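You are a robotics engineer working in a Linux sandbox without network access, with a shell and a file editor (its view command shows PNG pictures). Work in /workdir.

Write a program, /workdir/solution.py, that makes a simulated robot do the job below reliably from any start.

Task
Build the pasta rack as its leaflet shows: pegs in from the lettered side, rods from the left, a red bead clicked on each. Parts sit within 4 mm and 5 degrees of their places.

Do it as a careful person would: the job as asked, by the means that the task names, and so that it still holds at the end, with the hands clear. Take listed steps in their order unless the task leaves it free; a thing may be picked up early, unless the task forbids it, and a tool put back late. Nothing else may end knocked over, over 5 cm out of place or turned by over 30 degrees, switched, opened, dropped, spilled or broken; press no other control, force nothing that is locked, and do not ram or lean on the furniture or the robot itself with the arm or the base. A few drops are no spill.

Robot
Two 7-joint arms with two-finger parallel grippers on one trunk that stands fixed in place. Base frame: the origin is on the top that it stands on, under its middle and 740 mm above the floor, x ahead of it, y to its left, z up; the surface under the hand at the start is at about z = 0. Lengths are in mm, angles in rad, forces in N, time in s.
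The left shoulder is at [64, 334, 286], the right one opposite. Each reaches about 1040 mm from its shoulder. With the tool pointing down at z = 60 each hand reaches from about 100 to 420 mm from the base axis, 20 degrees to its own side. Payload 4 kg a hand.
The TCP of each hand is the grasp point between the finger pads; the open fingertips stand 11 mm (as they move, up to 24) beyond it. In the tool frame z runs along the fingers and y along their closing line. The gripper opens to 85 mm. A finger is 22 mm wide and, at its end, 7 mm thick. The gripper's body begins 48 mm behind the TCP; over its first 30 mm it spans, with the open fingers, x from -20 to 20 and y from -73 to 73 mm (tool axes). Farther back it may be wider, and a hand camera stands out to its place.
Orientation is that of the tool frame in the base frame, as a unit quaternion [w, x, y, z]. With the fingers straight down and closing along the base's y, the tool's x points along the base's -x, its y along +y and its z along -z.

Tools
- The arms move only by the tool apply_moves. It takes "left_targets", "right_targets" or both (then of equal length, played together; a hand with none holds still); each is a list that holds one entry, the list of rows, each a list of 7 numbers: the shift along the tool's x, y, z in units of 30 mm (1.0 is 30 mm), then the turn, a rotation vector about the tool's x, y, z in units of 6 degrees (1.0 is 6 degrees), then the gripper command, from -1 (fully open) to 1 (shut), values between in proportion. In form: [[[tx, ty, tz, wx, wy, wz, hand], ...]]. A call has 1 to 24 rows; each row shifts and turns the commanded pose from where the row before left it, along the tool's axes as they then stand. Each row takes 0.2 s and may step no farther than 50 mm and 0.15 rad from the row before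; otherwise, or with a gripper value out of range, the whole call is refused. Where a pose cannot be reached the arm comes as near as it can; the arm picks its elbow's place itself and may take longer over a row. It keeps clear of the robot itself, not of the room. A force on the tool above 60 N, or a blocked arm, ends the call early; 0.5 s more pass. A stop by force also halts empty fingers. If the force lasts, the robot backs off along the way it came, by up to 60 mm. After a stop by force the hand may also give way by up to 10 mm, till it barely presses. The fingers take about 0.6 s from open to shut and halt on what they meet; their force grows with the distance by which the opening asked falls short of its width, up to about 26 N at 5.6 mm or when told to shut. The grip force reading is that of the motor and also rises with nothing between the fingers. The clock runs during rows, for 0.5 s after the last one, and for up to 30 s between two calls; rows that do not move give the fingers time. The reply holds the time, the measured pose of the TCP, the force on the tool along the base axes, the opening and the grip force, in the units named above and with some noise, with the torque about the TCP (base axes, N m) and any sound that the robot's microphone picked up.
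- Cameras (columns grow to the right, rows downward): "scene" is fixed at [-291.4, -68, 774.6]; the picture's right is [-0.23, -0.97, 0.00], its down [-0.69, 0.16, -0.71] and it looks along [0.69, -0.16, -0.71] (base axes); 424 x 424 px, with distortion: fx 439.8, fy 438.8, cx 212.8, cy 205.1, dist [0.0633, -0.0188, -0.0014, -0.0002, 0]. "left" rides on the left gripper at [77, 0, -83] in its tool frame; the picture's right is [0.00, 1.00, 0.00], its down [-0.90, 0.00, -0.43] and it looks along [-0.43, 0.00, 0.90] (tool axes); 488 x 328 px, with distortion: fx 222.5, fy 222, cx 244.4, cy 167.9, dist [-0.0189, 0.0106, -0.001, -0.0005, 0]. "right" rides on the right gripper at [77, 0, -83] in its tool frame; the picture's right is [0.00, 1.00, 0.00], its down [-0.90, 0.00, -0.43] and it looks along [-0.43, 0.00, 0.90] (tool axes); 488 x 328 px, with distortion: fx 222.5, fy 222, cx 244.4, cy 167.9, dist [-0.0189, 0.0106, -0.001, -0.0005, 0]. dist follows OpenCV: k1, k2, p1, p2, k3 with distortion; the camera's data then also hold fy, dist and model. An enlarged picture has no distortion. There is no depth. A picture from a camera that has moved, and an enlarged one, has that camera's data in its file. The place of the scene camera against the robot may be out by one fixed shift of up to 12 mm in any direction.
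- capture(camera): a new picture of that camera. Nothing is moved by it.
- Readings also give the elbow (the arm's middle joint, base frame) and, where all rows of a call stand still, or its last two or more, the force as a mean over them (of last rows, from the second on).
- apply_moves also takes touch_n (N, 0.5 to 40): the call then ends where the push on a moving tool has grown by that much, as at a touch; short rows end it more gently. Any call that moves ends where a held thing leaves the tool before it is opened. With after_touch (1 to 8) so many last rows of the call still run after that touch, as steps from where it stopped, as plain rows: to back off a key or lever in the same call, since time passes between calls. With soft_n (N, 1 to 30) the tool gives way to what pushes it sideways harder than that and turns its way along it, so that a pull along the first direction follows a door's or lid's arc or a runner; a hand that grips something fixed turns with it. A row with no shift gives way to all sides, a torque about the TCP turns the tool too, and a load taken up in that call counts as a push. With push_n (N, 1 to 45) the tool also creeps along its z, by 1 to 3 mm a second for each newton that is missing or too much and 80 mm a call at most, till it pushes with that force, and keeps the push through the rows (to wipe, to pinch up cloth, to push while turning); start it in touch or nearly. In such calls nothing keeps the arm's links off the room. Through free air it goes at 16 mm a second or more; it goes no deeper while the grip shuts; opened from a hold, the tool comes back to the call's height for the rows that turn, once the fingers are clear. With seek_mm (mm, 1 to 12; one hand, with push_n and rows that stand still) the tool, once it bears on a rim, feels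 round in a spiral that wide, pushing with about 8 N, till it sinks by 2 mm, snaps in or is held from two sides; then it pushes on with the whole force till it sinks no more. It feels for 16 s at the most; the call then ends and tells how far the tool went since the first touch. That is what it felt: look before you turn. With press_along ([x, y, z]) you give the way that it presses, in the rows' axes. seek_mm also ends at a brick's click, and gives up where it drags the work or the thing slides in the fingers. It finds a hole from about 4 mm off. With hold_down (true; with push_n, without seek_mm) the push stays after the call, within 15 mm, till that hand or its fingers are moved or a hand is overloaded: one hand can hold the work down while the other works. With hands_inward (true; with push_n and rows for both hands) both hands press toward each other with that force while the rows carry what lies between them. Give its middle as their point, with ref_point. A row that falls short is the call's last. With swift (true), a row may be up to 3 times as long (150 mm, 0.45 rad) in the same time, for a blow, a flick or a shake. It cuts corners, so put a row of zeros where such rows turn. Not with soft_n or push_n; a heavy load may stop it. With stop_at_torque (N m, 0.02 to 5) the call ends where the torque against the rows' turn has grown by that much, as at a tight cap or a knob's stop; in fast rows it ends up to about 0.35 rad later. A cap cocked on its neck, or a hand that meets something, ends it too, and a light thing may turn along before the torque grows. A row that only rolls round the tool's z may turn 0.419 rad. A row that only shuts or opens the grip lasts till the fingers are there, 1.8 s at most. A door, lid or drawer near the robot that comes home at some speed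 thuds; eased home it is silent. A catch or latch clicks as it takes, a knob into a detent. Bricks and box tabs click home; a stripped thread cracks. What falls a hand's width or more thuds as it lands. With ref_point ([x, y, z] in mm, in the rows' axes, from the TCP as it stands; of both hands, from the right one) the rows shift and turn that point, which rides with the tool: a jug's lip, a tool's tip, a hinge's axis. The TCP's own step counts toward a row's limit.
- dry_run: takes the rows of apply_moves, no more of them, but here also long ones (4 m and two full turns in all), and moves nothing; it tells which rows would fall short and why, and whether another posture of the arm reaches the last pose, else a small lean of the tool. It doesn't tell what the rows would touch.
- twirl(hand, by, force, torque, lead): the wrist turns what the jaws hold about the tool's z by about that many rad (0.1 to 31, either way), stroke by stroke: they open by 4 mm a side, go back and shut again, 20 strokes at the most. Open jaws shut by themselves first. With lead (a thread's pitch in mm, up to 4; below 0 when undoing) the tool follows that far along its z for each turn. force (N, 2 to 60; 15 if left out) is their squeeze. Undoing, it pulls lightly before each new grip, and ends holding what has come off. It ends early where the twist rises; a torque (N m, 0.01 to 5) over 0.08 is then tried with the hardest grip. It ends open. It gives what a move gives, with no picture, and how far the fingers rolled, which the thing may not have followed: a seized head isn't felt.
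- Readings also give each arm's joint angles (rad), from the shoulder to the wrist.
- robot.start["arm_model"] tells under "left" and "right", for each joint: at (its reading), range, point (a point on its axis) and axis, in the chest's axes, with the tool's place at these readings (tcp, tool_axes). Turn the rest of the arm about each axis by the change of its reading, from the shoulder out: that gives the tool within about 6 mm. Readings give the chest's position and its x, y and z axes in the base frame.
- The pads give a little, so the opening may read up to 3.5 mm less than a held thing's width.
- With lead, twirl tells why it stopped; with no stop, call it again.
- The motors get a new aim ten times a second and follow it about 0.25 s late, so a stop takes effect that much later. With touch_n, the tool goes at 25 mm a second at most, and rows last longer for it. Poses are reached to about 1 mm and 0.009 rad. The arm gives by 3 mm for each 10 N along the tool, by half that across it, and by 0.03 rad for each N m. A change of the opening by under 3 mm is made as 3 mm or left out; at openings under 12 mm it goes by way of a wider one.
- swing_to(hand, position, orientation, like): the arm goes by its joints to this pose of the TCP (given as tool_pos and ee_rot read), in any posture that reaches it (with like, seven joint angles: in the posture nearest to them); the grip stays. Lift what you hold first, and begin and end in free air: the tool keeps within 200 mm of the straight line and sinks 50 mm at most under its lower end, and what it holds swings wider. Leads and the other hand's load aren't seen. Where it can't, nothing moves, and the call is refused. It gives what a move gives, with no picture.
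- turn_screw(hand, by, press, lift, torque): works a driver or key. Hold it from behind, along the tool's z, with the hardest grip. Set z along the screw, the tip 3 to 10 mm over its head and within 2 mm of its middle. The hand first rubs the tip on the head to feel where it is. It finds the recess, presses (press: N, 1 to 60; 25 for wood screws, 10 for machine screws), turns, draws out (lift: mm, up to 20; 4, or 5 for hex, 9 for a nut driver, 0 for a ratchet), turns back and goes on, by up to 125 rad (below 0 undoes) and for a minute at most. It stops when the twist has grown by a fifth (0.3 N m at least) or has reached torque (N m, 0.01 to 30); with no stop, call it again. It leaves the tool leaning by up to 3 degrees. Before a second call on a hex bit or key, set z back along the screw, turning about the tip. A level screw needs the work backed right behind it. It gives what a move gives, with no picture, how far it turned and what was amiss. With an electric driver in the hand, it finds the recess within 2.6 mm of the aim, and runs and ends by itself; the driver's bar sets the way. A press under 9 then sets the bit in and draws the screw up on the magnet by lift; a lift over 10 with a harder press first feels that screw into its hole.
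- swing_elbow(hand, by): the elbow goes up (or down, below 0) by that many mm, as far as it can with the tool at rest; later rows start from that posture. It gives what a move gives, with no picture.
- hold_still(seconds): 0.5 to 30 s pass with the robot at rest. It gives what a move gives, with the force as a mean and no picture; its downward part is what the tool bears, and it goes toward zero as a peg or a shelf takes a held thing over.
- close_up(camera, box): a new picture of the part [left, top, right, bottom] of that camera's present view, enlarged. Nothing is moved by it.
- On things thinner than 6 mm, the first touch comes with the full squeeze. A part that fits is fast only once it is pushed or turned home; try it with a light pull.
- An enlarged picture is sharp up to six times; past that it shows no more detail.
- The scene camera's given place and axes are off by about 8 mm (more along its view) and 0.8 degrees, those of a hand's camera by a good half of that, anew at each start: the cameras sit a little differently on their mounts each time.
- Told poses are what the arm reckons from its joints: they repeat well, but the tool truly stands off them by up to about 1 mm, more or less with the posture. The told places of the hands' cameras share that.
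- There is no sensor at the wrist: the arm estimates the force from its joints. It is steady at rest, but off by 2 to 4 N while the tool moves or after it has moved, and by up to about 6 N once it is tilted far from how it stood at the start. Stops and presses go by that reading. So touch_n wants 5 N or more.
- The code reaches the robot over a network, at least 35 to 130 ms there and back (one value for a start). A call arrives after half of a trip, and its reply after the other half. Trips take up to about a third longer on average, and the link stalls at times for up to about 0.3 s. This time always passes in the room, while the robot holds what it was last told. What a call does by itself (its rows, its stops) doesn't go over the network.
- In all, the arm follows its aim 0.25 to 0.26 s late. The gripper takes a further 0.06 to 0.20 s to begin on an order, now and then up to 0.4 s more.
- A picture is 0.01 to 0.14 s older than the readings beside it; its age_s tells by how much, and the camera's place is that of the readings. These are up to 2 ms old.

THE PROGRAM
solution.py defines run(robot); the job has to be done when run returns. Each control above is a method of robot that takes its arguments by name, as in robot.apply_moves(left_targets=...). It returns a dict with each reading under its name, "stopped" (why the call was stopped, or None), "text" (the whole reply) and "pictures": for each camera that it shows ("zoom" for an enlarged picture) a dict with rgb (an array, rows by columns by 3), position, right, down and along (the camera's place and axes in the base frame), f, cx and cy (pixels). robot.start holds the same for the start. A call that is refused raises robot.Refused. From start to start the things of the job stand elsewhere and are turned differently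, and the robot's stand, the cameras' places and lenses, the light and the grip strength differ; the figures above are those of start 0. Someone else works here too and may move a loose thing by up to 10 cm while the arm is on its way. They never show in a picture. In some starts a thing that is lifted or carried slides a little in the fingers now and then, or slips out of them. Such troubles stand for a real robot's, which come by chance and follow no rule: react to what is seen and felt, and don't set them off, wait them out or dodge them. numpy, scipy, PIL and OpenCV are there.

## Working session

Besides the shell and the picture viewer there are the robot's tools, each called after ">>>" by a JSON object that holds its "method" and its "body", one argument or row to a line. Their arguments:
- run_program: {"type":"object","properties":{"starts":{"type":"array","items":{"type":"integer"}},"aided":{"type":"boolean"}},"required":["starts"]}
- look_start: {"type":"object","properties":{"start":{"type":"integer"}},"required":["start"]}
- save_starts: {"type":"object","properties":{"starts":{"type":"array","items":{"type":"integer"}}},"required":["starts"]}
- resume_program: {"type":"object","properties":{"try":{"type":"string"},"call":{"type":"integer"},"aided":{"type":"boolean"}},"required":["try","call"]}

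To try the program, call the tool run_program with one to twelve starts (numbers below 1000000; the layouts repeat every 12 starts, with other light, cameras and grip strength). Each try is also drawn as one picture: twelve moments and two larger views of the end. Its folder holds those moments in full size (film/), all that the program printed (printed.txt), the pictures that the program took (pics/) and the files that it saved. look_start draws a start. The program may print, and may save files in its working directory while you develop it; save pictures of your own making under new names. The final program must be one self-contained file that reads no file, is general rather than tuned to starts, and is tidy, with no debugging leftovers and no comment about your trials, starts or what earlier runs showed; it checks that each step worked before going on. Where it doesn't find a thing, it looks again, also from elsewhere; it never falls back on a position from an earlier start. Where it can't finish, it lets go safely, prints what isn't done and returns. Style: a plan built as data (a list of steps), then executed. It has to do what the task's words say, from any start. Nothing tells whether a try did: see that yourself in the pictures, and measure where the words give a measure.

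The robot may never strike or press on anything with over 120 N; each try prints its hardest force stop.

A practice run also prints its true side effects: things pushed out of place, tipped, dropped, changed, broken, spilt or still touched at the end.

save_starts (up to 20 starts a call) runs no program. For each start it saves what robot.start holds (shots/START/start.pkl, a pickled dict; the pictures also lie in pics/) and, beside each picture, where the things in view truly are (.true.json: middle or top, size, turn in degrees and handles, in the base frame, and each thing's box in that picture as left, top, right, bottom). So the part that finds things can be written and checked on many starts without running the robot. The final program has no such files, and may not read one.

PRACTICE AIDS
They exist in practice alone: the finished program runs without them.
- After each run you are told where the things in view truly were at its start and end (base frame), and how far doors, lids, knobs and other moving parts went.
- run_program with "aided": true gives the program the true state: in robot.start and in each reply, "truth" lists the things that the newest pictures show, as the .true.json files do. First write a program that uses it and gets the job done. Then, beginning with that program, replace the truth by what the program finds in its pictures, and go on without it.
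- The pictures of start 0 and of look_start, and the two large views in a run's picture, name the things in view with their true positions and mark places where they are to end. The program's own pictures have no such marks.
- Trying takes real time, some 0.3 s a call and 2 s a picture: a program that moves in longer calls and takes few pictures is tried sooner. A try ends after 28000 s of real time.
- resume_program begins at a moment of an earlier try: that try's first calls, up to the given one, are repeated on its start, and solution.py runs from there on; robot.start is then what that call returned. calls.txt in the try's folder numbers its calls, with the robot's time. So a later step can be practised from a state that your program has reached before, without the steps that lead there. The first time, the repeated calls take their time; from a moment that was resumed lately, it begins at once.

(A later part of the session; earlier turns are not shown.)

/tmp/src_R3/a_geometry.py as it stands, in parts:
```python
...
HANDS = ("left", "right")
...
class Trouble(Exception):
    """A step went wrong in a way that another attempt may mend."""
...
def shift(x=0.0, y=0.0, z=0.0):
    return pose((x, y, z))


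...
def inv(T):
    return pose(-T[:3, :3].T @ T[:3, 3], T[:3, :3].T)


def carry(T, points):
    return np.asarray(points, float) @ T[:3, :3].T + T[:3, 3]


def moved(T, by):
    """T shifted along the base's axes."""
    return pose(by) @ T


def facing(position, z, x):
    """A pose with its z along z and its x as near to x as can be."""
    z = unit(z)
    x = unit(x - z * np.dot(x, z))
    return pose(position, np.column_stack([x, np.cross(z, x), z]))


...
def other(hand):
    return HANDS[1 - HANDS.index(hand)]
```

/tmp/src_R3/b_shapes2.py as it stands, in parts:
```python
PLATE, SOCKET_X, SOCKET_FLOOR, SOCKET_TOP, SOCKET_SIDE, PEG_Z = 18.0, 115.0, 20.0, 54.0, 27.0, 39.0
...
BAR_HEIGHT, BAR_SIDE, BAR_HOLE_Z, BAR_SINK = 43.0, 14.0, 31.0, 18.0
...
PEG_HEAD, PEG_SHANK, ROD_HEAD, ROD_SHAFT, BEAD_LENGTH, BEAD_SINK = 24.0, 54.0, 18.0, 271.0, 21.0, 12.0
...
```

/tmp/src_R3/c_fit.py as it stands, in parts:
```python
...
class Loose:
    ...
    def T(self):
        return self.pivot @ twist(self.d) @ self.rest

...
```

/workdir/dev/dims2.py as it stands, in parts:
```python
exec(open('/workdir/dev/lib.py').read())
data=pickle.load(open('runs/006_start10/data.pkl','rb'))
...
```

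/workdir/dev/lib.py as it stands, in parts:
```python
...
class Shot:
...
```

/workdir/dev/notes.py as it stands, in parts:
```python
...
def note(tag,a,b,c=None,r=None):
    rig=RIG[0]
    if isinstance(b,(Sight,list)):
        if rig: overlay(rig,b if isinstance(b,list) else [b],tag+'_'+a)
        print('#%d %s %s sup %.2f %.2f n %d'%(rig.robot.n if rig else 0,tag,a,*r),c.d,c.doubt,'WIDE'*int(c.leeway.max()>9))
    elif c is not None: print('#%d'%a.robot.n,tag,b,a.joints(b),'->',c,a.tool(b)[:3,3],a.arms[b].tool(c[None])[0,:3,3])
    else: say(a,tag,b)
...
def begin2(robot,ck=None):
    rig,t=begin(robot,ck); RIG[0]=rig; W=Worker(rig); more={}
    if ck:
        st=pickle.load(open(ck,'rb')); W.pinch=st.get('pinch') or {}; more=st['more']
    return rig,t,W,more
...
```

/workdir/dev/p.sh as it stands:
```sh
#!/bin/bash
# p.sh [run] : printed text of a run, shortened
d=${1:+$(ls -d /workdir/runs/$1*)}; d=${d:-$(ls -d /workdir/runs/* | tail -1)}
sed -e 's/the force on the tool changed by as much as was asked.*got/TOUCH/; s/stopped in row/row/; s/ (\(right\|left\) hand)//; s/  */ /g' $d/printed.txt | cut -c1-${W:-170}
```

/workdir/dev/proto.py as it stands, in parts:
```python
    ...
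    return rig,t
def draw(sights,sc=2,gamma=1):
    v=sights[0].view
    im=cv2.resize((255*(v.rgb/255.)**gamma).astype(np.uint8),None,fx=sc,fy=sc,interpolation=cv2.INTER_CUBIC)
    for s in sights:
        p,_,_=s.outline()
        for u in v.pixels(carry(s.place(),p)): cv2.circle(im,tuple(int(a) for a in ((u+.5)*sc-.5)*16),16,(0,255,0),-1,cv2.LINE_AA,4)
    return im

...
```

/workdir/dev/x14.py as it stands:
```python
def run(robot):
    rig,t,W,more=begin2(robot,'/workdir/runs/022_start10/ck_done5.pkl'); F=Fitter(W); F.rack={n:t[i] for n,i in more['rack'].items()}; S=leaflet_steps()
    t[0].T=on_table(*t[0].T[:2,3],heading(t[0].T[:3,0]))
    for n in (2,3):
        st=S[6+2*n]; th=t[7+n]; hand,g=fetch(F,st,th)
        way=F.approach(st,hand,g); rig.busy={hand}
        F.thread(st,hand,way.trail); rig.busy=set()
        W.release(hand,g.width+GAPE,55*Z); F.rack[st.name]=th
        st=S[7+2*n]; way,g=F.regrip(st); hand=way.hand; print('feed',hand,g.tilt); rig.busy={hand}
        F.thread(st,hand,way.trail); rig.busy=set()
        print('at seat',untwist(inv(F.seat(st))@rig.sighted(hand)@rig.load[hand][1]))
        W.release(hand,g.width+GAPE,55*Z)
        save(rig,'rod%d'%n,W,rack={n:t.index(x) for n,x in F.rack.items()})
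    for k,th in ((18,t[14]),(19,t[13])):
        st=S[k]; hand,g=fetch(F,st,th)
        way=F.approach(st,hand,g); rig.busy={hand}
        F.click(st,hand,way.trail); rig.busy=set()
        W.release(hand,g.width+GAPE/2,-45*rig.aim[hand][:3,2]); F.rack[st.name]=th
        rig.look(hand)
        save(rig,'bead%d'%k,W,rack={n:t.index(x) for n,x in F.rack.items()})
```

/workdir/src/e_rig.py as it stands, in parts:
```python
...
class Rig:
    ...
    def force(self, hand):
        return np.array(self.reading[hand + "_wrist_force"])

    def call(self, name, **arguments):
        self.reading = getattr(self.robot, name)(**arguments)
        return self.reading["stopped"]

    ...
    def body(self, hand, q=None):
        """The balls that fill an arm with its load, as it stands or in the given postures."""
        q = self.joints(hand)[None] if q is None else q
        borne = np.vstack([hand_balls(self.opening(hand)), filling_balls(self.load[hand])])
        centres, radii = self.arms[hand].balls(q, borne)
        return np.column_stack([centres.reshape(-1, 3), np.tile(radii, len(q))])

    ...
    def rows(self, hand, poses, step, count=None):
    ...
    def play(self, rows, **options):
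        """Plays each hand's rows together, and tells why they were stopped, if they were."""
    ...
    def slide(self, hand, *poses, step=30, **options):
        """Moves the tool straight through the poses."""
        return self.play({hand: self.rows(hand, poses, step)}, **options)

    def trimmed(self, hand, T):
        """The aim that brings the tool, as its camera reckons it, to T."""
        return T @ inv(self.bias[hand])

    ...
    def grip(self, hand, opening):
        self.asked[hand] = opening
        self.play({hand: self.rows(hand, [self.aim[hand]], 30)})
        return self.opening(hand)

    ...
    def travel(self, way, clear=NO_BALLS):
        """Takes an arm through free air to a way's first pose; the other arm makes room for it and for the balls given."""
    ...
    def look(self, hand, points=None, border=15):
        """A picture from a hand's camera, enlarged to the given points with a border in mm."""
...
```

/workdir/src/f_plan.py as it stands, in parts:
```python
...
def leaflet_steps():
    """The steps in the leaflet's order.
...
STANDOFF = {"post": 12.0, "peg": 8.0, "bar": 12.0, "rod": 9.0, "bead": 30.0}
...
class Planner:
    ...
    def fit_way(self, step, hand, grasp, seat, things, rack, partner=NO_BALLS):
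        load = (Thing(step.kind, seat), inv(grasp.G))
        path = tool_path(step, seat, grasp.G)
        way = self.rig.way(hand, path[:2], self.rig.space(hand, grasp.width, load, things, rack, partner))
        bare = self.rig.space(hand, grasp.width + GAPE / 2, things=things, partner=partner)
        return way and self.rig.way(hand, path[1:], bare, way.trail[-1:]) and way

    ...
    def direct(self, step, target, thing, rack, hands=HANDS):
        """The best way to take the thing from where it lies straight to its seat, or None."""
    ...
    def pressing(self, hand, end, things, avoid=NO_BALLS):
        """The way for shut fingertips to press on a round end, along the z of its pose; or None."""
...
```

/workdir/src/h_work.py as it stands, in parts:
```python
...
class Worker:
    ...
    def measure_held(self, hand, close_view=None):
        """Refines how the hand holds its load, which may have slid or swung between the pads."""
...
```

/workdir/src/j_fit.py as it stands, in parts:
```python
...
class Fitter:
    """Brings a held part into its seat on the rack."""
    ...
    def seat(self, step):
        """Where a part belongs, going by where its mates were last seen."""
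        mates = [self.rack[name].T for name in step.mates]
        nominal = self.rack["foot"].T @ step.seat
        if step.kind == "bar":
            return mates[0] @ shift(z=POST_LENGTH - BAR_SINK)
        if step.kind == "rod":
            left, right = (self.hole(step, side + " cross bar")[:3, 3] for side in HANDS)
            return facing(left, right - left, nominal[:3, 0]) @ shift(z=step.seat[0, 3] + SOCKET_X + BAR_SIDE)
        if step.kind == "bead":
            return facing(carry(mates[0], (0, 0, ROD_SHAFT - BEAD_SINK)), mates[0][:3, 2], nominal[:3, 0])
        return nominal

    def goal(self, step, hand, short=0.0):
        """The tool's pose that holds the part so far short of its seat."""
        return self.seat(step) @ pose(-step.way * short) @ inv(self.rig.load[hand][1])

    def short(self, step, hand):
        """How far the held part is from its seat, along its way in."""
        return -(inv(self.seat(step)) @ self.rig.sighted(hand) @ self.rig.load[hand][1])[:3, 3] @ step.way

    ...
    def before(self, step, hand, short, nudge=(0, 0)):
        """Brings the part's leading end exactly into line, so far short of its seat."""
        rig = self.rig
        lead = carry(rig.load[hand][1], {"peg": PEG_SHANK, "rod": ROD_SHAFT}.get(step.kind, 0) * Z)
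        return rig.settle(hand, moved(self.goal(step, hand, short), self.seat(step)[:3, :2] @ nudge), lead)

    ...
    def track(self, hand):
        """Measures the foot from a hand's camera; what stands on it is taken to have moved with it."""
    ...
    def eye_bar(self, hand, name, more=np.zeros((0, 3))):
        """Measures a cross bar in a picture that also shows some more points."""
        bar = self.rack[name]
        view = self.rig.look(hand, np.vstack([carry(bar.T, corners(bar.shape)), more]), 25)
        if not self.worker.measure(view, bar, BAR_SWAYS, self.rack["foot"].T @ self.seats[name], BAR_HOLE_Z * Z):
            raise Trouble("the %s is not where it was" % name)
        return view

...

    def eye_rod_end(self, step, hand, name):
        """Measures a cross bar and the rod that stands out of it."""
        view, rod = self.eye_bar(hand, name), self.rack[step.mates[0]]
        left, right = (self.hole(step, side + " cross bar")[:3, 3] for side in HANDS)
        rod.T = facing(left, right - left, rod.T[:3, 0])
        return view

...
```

```bash
cd /workdir && python3 - <<'E'
def sub(f,a,b,n=1):
    s=open(f).read(); assert s.count(a)>=1,(f,a); open(f,'w').write(s.replace(a,b,n))
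f='src/j_fit.py'
sub(f,'''        if step.kind == "rod":
            left, right = (self.hole(step, side + " cross bar")[:3, 3] for side in HANDS)
            return facing(left, right - left, nominal[:3, 0]) @ shift(z=step.seat[0, 3] + SOCKET_X + BAR_SIDE)
        if step.kind == "bead":
            return facing(carry(mates[0], (0, 0, ROD_SHAFT - BEAD_SINK)), mates[0][:3, 2], nominal[:3, 0])
''','''        if step.kind in ("rod", "bead"):
            left, right = (self.hole(step, side + " cross bar")[:3, 3] for side in HANDS)
            hole, x = (left, -SOCKET_X) if step.kind == "rod" else (right, SOCKET_X)
            return facing(hole, right - left, nominal[:3, 0]) @ shift(z=step.seat[0, 3] - x + BAR_SIDE)
''')
s=open(f).read(); a=s.index('    def eye_rod_end')
s=s[:a]+'''    def back(self, step, helper, avoid):
        """Sets the helper's shut fingertips against the rod's head, far enough to take up the left post's play."""
        rig, rod, feed = self.rig, self.rack[step.mates[0]], step._replace(kind="rod", seat=self.seats[step.mates[0]])
        way = self.planner.pressing(helper, rod.T @ shift(z=-ROD_HEAD), rig.things, avoid)
        if not way:
            raise Trouble("no way to hold %s against its bead" % step.mates[0])
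        G = inv(rod.T) @ way.poses[1]
        rig.grip(helper, 0)
        rig.travel(way)
        rig.call("hold_still", seconds=0.5)
        self.eye_bar(helper, "left cross bar")
        rod.T = self.seat(feed)
        rod.T = rod.T @ shift(z=max((inv(rod.T) @ self.rack["foot"].T @ feed.seat)[2, 3] + 3, 0.5))
        rig.slide(helper, rig.trimmed(helper, rod.T @ shift(z=-15) @ G), step=10)
        rig.slide(helper, rig.trimmed(helper, rod.T @ G), step=3, touch_n=8)
        note("backed", rig, helper)
        self.eye_bar(helper, "left cross bar")

    def click(self, step, hand, trail):
        """Sets a bead on its rod's tip and presses it home against the other hand's fingertips."""
        rig, helper, rod = self.rig, other(hand), self.rack[step.mates[0]]
        self.track(hand)
        self.back(step, helper, rig.body(hand, trail[::2]))
        rig.slide(hand, self.goal(step, hand, step.depth + STANDOFF["bead"]), step=10)
        view = self.eye_bar(hand, "right cross bar")
        self.worker.measure_held(hand, view)
        tip = carry(inv(self.seat(step)) @ rod.T, ROD_SHAFT * Z); print("tip", tip)
        start, along = self.before(step, hand, tip[2] + 5), self.seat(step)[:3, 2]
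        rig.look(hand, carry(self.seat(step), [(0, 0, 0), (0, 0, 40)]))
        for k in range(20):
            rig.slide(hand, moved(rig.aim[hand], -1.5 * along), step=2)
            note("set %.1f" % self.short(step, hand), rig, hand); note("   other", rig, helper)
            if rig.force(hand) @ along > 5 or "click" in rig.reading["text"]:
                break
        rig.look(hand, carry(self.seat(step), [(0, 0, 0), (0, 0, 40)]))
        for k in range(14):
            if "click" in rig.reading["text"] or rig.force(hand) @ along > 40:
                break
            rig.play({h: rig.rows(h, [moved(rig.aim[h], along * sign)], 5, 2) for h, sign in ((hand, -1), (helper, 1))})
            note("press %.1f" % self.short(step, hand), rig, hand); note("   other", rig, helper)
        rig.look(hand, carry(self.seat(step), [(0, 0, 0), (0, 0, 40)]))
        rig.play({h: rig.rows(h, [moved(rig.aim[h], -along * sign * max(abs(rig.force(h) @ along) * 0.2, 0.5))], 5, 2) for h, sign in ((hand, -1), (helper, 1))})
        note("eased %.1f" % self.short(step, hand), rig, hand)
        rig.slide(helper, moved(rig.aim[helper], -35 * along), step=12)
'''
open(f,'w').write(s)
E
cat > /tmp/a.py <<'E'
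exec(open('/workdir/dev/lib.py').read()); exec(open('/workdir/dev/proto.py').read().replace('def draw','def draw2')); exec(open('/workdir/dev/notes.py').read())
rig,t,W,more=begin2(Shot(10),'/workdir/runs/029_start10/ck_rod3.pkl'); F=Fitter(W); F.rack={n:t[i] for n,i in more['rack'].items()}; S=leaflet_steps(); P=W.planner
rack=list(F.rack.values())
for k,th in ((18,t[14]),(19,t[13])):
    st=S[k]; d=P.direct(st,F.seat(st),th,rack); print(d and (d[0],d[1].hand,d[3].tilt))
    h=d[1].hand; w=P.fit_way(st,h,d[3],F.seat(st),t,rack)
    w=P.pressing(other(h),F.rack[st.mates[0]].T@shift(z=-ROD_HEAD),t,rig.body(h,w.trail[::2])); print('press',w and (w.cost,w.poses[1][:3,2]))
E
python3 /tmp/a.py && dev/build.sh dev/proto.py dev/notes.py dev/x8.py dev/x14.py
```

```text
(np.float64(4.995654450281613), 'right', 47)
press (np.float64(3.5482503552228963), array([-0.27, -0.75, -0.61]))
(np.float64(4.848728345278567), 'right', 38)
press (np.float64(4.254892616924142), array([-0.07, -1.  ,  0.  ]))
```

>>> {"method": "resume_program", "body": {
  "try": "022_start10",
  "call": 110
}}

```text
start 10: the program crashed; ended at 410 s after 179 calls; force stops 0; side effects: none; picture: runs/030_start10/film.png
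truly, at the start (base frame, mm): rack foot middle [283.0, 58.0, 27.0], turned -94.0 degrees; rack post middle [521.0, -237.0, 9.0], turned 92.0 degrees; cross bar middle [393.0, -183.0, 22.0], turned 2.0 degrees; locking peg middle [249.0, -380.0, 8.0], turned -95.0 degrees; rack post middle [460.0, -289.0, 9.0], turned 92.0 degrees; cross bar middle [334.0, -255.0, 22.0], turned -6.0 degrees; locking peg middle [324.0, -465.0, 8.0], turned -72.0 degrees; drying rod middle [257.0, 393.0, 19.0], turned 0.0 degrees; drying rod middle [303.0, 392.0, 19.0], turned 0.0 degrees; drying rod middle [349.0, 392.0, 19.0], turned 0.0 degrees; drying rod middle [395.0, 392.0, 19.0], turned 0.0 degrees; drying rod middle [441.0, 392.0, 19.0], turned 0.0 degrees; end bead middle [257.0, -128.0, 11.0], turned -57.0 degrees; end bead middle [88.0, -181.0, 11.0], turned -26.0 degrees; end bead middle [146.0, -208.0, 11.0], turned -114.0 degrees; end bead middle [142.0, -350.0, 11.0], turned -123.0 degrees
truly, at the end (base frame, mm): rack foot middle [285.0, 56.0, 27.0], turned -95.0 degrees; rack post middle [295.0, 171.0, 135.0], turned 85.0 degrees; cross bar middle [276.0, -56.0, 254.0], turned -95.0 degrees; locking peg middle [249.0, -380.0, 8.0], turned -95.0 degrees; rack post middle [276.0, -58.0, 135.0], turned -95.0 degrees; cross bar middle [295.0, 171.0, 254.0], turned -95.0 degrees; locking peg middle [324.0, -465.0, 8.0], turned -72.0 degrees; drying rod middle [256.0, 393.0, 19.0], turned 0.0 degrees; drying rod middle [302.0, 392.0, 19.0], turned 0.0 degrees; drying rod middle [286.0, 62.0, 262.0], turned 175.0 degrees; drying rod middle [330.0, 59.0, 262.0], turned -5.0 degrees; drying rod middle [440.0, 392.0, 19.0], turned 0.0 degrees; end bead middle [257.0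, -128.0, 11.0], turned -57.0 degrees; end bead middle [17.0, -212.0, 11.0], turned -23.0 degrees; end bead middle [133.0, -302.0, 11.0], turned 43.0 degrees; end bead middle [142.0, -350.0, 11.0], turned -123.0 degrees
n.py", line 1449, in take
    self.close(hand, thing, grasp)
    ~~~~~~~~~~^^^^^^^^^^^^^^^^^^^^
  File "solution.py", line 1431, in close
    raise Trouble("the fingers did not get hold of the %s" % thing.kind)
<run_path>.Trouble: the fingers did not get hold of the bead

During handling of the above exception, another exception occurred:

Traceback (most recent call last):
  File "solution.py", line 1869, in fetch
    try: W.take(thing,pick,T,grasp)
         ~~~~~~^^^^^^^^^^^^^^^^^^^^
  File "solution.py", line 1442, in take
    raise Trouble("the %s is not where it was" % thing.kind)
<run_path>.Trouble: the bead is not where it was

During handling of the above exception, another exception occurred:

Traceback (most recent call last):
  File "solution.py", line 1869, in fetch
    try: W.take(thing,pick,T,grasp)
         ~~~~~~^^^^^^^^^^^^^^^^^^^^
  File "solution.py", line 1442, in take
    raise Trouble("the %s is not where it was" % thing.kind)
<run_path>.Trouble: the bead is not where it was

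During handling of the above exception, another exception occurred:

Traceback (most recent call last):
  File "solution.py", line 1903, in run
    st=S[k]; hand,g=fetch(F,st,th)
                    ~~~~~^^^^^^^^^
  File "solution.py", line 1871, in fetch
    print('TROUBLE',e); assert n<2; rig.load[pick.hand]=None; rig.grip(pick.hand,60); rig.slide(pick.hand,moved(rig.aim[pick.hand],40*Z)); return fetch(F,step,thing,hands,n+1)
                                                                                                                                                  ~~~~~^^^^^^^^^^^^^^^^^^^^^^^^
  File "solution.py", line 1871, in fetch
    print('TROUBLE',e); assert n<2; rig.load[pick.hand]=None; rig.grip(pick.hand,60); rig.slide(pick.hand,moved(rig.aim[pick.hand],40*Z)); return fetch(F,step,thing,hands,n+1)
                                                                                                                                                  ~~~~~^^^^^^^^^^^^^^^^^^^^^^^^
  File "solution.py", line 1871, in fetch
    print('TROUBLE',e); assert n<2; rig.load[pick.hand]=None; rig.grip(pick.hand,60); rig.slide(pick.hand,moved(rig.aim[pick.hand],40*Z)); return fetch(F,step,thing,hands,n+1)
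                               ^^^
AssertionError
```

```bash
cd /workdir && W=190 dev/p.sh 030 | sed -n '/CHECKPOINT rod3/,/Traceback/p'; ls runs/030*/ | grep ov_ | tail -14| tr '\n' ' '; ls runs/030*/pics | grep png | tail -18 | tr '\n' ' '
```

```text
CHECKPOINT rod3 208
direct bead 3 right 47 [ 7.07 -5.93 27.23] [-0.56 0.47 -0.68] [ 0.52 -0.44 -0.73]
#215 measure bead sup 0.98 0.98 n 80 [ 0.64 -0.87 -0. 0. 0. 0. ] [0.45 0.19 0. 0. 0. 3. ] 
#218 grip t=319.8 pos [ 154.2 -208.5 27.8] F [ 1.7 0.2 -1.5] M [0.05, 0.29, 0.0] open 21.6 45.5 | None | []
#220 lifted t=322.3 pos [ 154.5 -208.4 98.1] F [ 0.1 0.2 -1.9] M [0.02, -0.04, 0.09] open 21.6 44.7 | None | []
#221 held bead sup 0.99 0.98 n 46 [ 0.25 0.18 0.4 -0.01 0.02 0.02] [0.55 0.29 0.83 0.49 0.49 0.49] 
#224 measure foot sup 0.88 0.83 n 300 [ 0.41 -1.45 0. 0. 0. -0.19] [0.4 0.25 0. 0. 0. 0.21] 
#229 measure bar sup 0.98 0.94 n 290 [-0.44 3.66 -0.23 0.02 -0.37 -1.51] [0.22 0.39 0.22 0.26 0.33 0.25] 
#231 backed t=341.2 pos [302.8 223.2 268.9] F [-0.1 0.9 0.2] M [0.13, 0.24, 0.01] open 0.0 34.7 | None | []
#232 measure bar sup 0.97 0.88 n 280 [ 4.1 3.56 0.1 -0.02 0.52 -0.91] [0.2 0.51 0.3 0.29 0.33 0.19] 
#234 measure bar sup 0.98 0.92 n 304 [ 0.45 0.81 -0.14 -0.18 0.33 -0.8 ] [0.23 0.17 0.29 0.23 0.3 0.19] 
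#234 held bead sup 1.00 0.99 n 46 [ 0.29 0.06 0.81 -0.02 0.03 0.02] [0.62 0.34 0.87 0.49 0.49 0.49] 
tip [ 0.42 0.28 14.58]
#239 set 18.0 t=347.1 pos [ 275.4 -119.5 269.3] F [ 1.1 1.5 -3.8] M [0.3, 0.09, 0.03] open 21.6 44.7 | None | []
#239 other t=347.1 pos [302.8 223.4 269. ] F [-0.2 0.6 0.1] M [0.12, 0.24, 0.01] open 0.0 34.7 | None | []
#240 set 16.5 t=347.9 pos [ 275.5 -118. 269.4] F [ 0.7 1.5 -3.9] M [0.33, 0.14, -0.08] open 21.6 44.5 | None | []
#240 other t=347.9 pos [302.8 223.4 269. ] F [-0.2 0.5 0.2] M [0.12, 0.23, 0.01] open 0.0 34.8 | None | []
#241 set 15.1 t=348.8 pos [ 275.7 -116.6 269.4] F [ 0.5 2.2 -4.5] M [0.25, 0.11, -0.03] open 21.6 45.3 | None | []
#241 other t=348.8 pos [302.8 223.4 269. ] F [-0.1 0.5 0.2] M [0.14, 0.25, 0.0] open 0.0 34.7 | None | []
#242 set 13.5 t=349.6 pos [ 275.6 -115. 269.1] F [ 1.2 1.9 -3.5] M [0.17, 0.12, -0.05] open 21.6 45.0 | None | []
#242 other t=349.6 pos [302.8 223.4 269. ] F [-0.1 0.5 0.2] M [0.13, 0.25, 0.0] open 0.0 34.6 | None | []
#243 set 12.0 t=350.4 pos [ 275.9 -113.6 269.1] F [ 1. 1.6 -3.1] M [0.11, 0.1, -0.05] open 21.6 44.8 | None | []
#243 other t=350.4 pos [302.8 223.4 269. ] F [-0.1 0.5 0.2] M [0.13, 0.25, 0.0] open 0.0 34.2 | None | []
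#244 set 10.6 t=351.3 pos [ 276.1 -112.2 269.1] F [ 0.9 1.3 -3.1] M [0.17, 0.12, -0.04] open 21.6 45.1 | None | []
#244 other t=351.3 pos [302.8 223.4 269. ] F [-0.2 0.5 0.3] M [0.13, 0.24, 0.01] open 0.0 35.2 | None | []
#245 set 9.5 t=352.1 pos [ 276.3 -111.1 268.9] F [ 1.3 1.5 -3.2] M [0.13, 0.12, 0.08] open 21.6 45.2 | None | []
#245 other t=352.1 pos [302.8 223.4 269. ] F [-0.1 0.5 0.2] M [0.12, 0.24, 0.01] open 0.0 34.8 | None | []
#246 set 8.0 t=353.0 pos [ 276.6 -109.6 269. ] F [ 1.2 1.8 -3.1] M [0.14, 0.12, 0.06] open 21.6 45.0 | None | []
#246 other t=353.0 pos [302.8 223.4 269. ] F [-0.1 0.5 0.2] M [0.13, 0.24, 0.0] open 0.0 35.2 | None | []
#247 set 6.2 t=353.8 pos [ 276.9 -107.8 269.8] F [ 1.4 1.5 -3.9] M [0.31, 0.21, 0.05] open 21.6 44.9 | None | []
#247 other t=353.8 pos [302.8 223.4 269. ] F [-0.1 0.6 0.3] M [0.12, 0.25, 0.0] open 0.0 34.7 | None | []
#248 set 4.6 t=354.8 pos [ 277.2 -106.2 269.5] F [ 1.4 0.9 -3.8] M [0.33, 0.2, 0.1] open 21.6 44.5 | None | []
#248 other t=354.8 pos [302.8 223.5 269. ] F [-0.1 0.6 0.1] M [0.15, 0.25, 0.0] open 0.0 34.8 | None | []
#249 set 4.1 t=355.6 pos [ 277.2 -105.7 269.5] F [ 1.5 -1. -3.4] M [0.27, 0.18, 0.12] open 21.6 44.6 | None | []
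#249 other t=355.6 pos [302.7 224.1 269. ] F [0. 2.4 0. ] M [0.12, 0.23, 0.04] open 0.0 34.7 | None | []
#250 set 3.0 t=356.5 pos [ 276.8 -104.6 269.4] F [ 1.5 -2.6 -3.3] M [0.31, 0.15, 0.13] open 21.6 45.3 | None | []
#250 other t=356.5 pos [303.1 224.9 269.2] F [ 0.3 3.5 -0.3] M [0.19, 0.21, -0.03] open 0.0 34.2 | None | []
#251 set 2.3 t=357.3 pos [ 277.5 -103.9 269.1] F [ 1.6 -3.6 -2.8] M [0.24, 0.12, 0.22] open 21.6 44.9 | None | []
#251 other t=357.3 pos [303.3 225.6 269.2] F [ 0.2 5.1 -0.2] M [0.18, 0.18, -0.05] open 0.0 34.8 | None | []
#252 set 1.2 t=358.1 pos [ 277.7 -102.9 269.2] F [ 1.2 -5. -3.5] M [0.14, 0.09, 0.33] open 21.6 43.7 | None | []
#252 other t=358.1 pos [303.7 226.5 269.4] F [0.6 6.9 0. ] M [0.21, 0.24, -0.06] open 0.0 34.9 | None | []
#253 set 0.5 t=359.0 pos [ 277.8 -102.2 269.1] F [ 1. -6.3 -2.9] M [0.11, 0.01, 0.34] open 21.6 44.9 | None | []
#253 other t=359.0 pos [303.9 226.9 269.4] F [0.6 8.1 0. ] M [0.12, 0.23, -0.04] open 0.0 35.2 | None | []
#255 press 0.4 t=360.2 pos [ 277.6 -101.7 269. ] F [ 1. -8.8 -3. ] M [0.13, 0.08, 0.36] open 21.6 44.5 | None | []
#255 other t=360.2 pos [304.2 227.3 269.2] F [ 1.8 10.1 0. ] M [0.2, 0.25, -0.17] open 0.0 34.9 | None | []
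#256 press 0.3 t=361.2 pos [ 278.3 -101.7 269.4] F [ 0.5 -11.3 -3.9] M [0.19, 0.15, 0.39] open 21.6 44.5 | None | []
#256 other t=361.2 pos [304.2 227.2 269.2] F [ 2. 12.8 -0.2] M [0.3, 0.3, -0.17] open 0.0 34.9 | None | []
#257 press 0.3 t=362.3 pos [ 278.6 -101.7 269.1] F [ 0.2 -13. -3.8] M [0.15, 0.13, 0.36] open 21.6 44.5 | None | []
#257 other t=362.3 pos [305.1 227.1 269.2] F [ 1.6 14.6 0.1] M [0.29, 0.18, -0.12] open 0.0 35.2 | None | []
#258 press -0.3 t=363.3 pos [ 278.5 -101.1 269.9] F [ 0.1 -14.1 -3.8] M [0.25, 0.16, 0.3] open 21.6 44.7 | None | ['heard: snap']
#258 other t=363.3 pos [304.9 227. 269. ] F [ 1.2 15.4 0. ] M [0.36, 0.09, -0.05] open 0.0 34.7 | None | ['heard: snap']
#259 press 0.3 t=364.4 pos [ 278.4 -101.6 269.6] F [ -0.4 -17.1 -3.7] M [0.22, 0.14, 0.29] open 21.6 44.8 | None | []
#259 other t=364.4 pos [304.8 226.5 268.9] F [ 1.7 18.7 -0.3] M [0.31, 0.14, -0.03] open 0.0 34.9 | None | []
#260 press -0.5 t=365.4 pos [ 279.3 -100.9 270.1] F [ -0.8 -19. -4. ] M [0.16, 0.11, 0.38] open 21.6 44.5 | None | []
#260 other t=365.4 pos [305.2 227. 268.8] F [ 2.1 20.8 -0.1] M [0.29, 0.13, -0.07] open 0.0 34.8 | None | []
#261 press -0.4 t=366.4 pos [ 279.2 -101. 269.7] F [ -1.3 -21.9 -3.9] M [0.17, 0.11, 0.32] open 21.6 45.6 | None | []
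#261 other t=366.4 pos [305.7 226.8 269. ] F [ 1.8 23.4 0.1] M [0.37, 0.01, -0.05] open 0.0 34.7 | None | []
#262 press -0.8 t=367.5 pos [ 279.8 -100.6 269.7] F [ -1.4 -24.7 -4. ] M [0.23, 0.14, 0.38] open 21.6 44.4 | None | []
#262 other t=367.5 pos [305.4 227.2 269. ] F [ 2. 25.7 0.2] M [0.34, -0.02, -0.08] open 0.0 35.0 | None | []
#263 press -1.1 t=368.7 pos [ 279.6 -100.3 269.7] F [ -1.8 -26. -3.9] M [0.06, 0.1, 0.36] open 21.6 44.4 | None | []
#263 other t=368.7 pos [306. 227.2 269.1] F [ 2.1 27.1 0.7] M [0.38, -0.05, -0.12] open 0.0 35.1 | None | []
#264 press -0.6 t=369.8 pos [ 279.3 -100.8 269.3] F [ -1.5 -26.7 -3.7] M [0.1, 0.24, 0.42] open 21.6 45.4 | None | []
#264 other t=369.8 pos [306.2 226.5 269.1] F [ 2.5 28.5 0.7] M [0.4, -0.04, -0.08] open 0.0 34.4 | None | []
#265 press -1.4 t=370.8 pos [ 279.3 -100. 269.2] F [ -1.6 -27.1 -2.7] M [0.14, 0.21, 0.44] open 21.6 45.1 | None | []
#265 other t=370.8 pos [305.8 225.5 269.3] F [ 2.5 28.8 0.5] M [0.4, -0.03, 0.05] open 0.0 34.9 | None | []
#266 press -1.1 t=371.8 pos [ 278.9 -100.2 269.1] F [ -1.3 -28.3 -1.1] M [0.12, 0.22, 0.48] open 21.6 44.6 | None | []
#266 other t=371.8 pos [305.8 225.2 269.2] F [ 2.4 30.8 2.5] M [0.27, 0.01, 0.05] open 0.0 34.8 | None | []
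#267 press -0.6 t=372.9 pos [ 278.5 -100.7 269.1] F [ -1.1 -29. -0.9] M [0.11, 0.25, 0.5] open 21.6 44.5 | None | []
#267 other t=372.9 pos [306.2 224.4 269.2] F [ 2.5 31.6 0.5] M [0.29, 0.08, 0.05] open 0.0 34.3 | None | []
#268 press -0.1 t=373.9 pos [ 277.8 -101. 268.9] F [ -1.3 -30.2 1.2] M [0.15, 0.27, 0.48] open 21.6 44.8 | None | []
#268 other t=373.9 pos [306.7 224.1 269.1] F [ 2.8 33. 2.5] M [0.19, 0.18, -0.03] open 0.0 34.8 | None | []
#270 eased -2.2 t=375.1 pos [279.8 -99.2 269.6] F [ -1.2 -21.6 -3.7] M [0.04, 0.34, 0.49] open 21.6 44.9 | None | []
CHECKPOINT bead18 274
direct bead 4 right 38 [ 6.27 -5.26 28.47] [-0.47 0.4 -0.79] [ 0.6 -0.51 -0.62]
#280 measure bead sup 0.94 0.93 n 77 [ 0.73 -0.73 0. 0. 0. 0. ] [0.19 0.37 0. 0. 0. 3. ] 
#283 grip t=394.9 pos [ 89.6 -174.2 29.5] F [ 1.1 -1.2 0.9] M [0.13, 0.14, -0.03] open 0.0 35.2 | None | []
TROUBLE the fingers did not get hold of the bead
direct bead 4 right 27 [ 3.76 -6.51 29.14] [-0.23 0.39 -0.89] [ 0.45 -0.77 -0.45]
#289 measure bead sup 0.00 0.01 n 76 [0. 0. 0. 0. 0. 0.] [4. 4. 0. 0. 0. 3.] 
TROUBLE the bead is not where it was
direct bead 4 right 27 [ 3.76 -6.51 29.14] [-0.23 0.39 -0.89] [ 0.45 -0.77 -0.45]
#296 measure bead sup 0.00 0.01 n 76 [0. 0. 0. 0. 0. 0.] [4. 4. 0. 0. 0. 3.] 
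TROUBLE the bead is not where it was
Traceback (most recent call last):
ov_200_held_rod.png ov_200_measure_bar.png ov_204_measure_bar.png ov_206_measure_bar.png ov_215_measure_bead.png ov_221_held_bead.png ov_224_measure_foot.png ov_229_measure_bar.png ov_232_measure_bar.png ov_234_held_bead.png ov_234_measure_bar.png ov_280_measure_bead.png ov_289_measure_bead.png ov_296_measure_bead.png 218_zoom.png 224_zoom.png 230_zoom.png 234_zoom.png 236_zoom.png 246_zoom.png 252_zoom.png 256_zoom.png 261_zoom.png 264_left.png 266_zoom.png 271_zoom.png 287_zoom.png 303_zoom.png 308_right.png 315_zoom.png 324_zoom.png 332_zoom.png 
```

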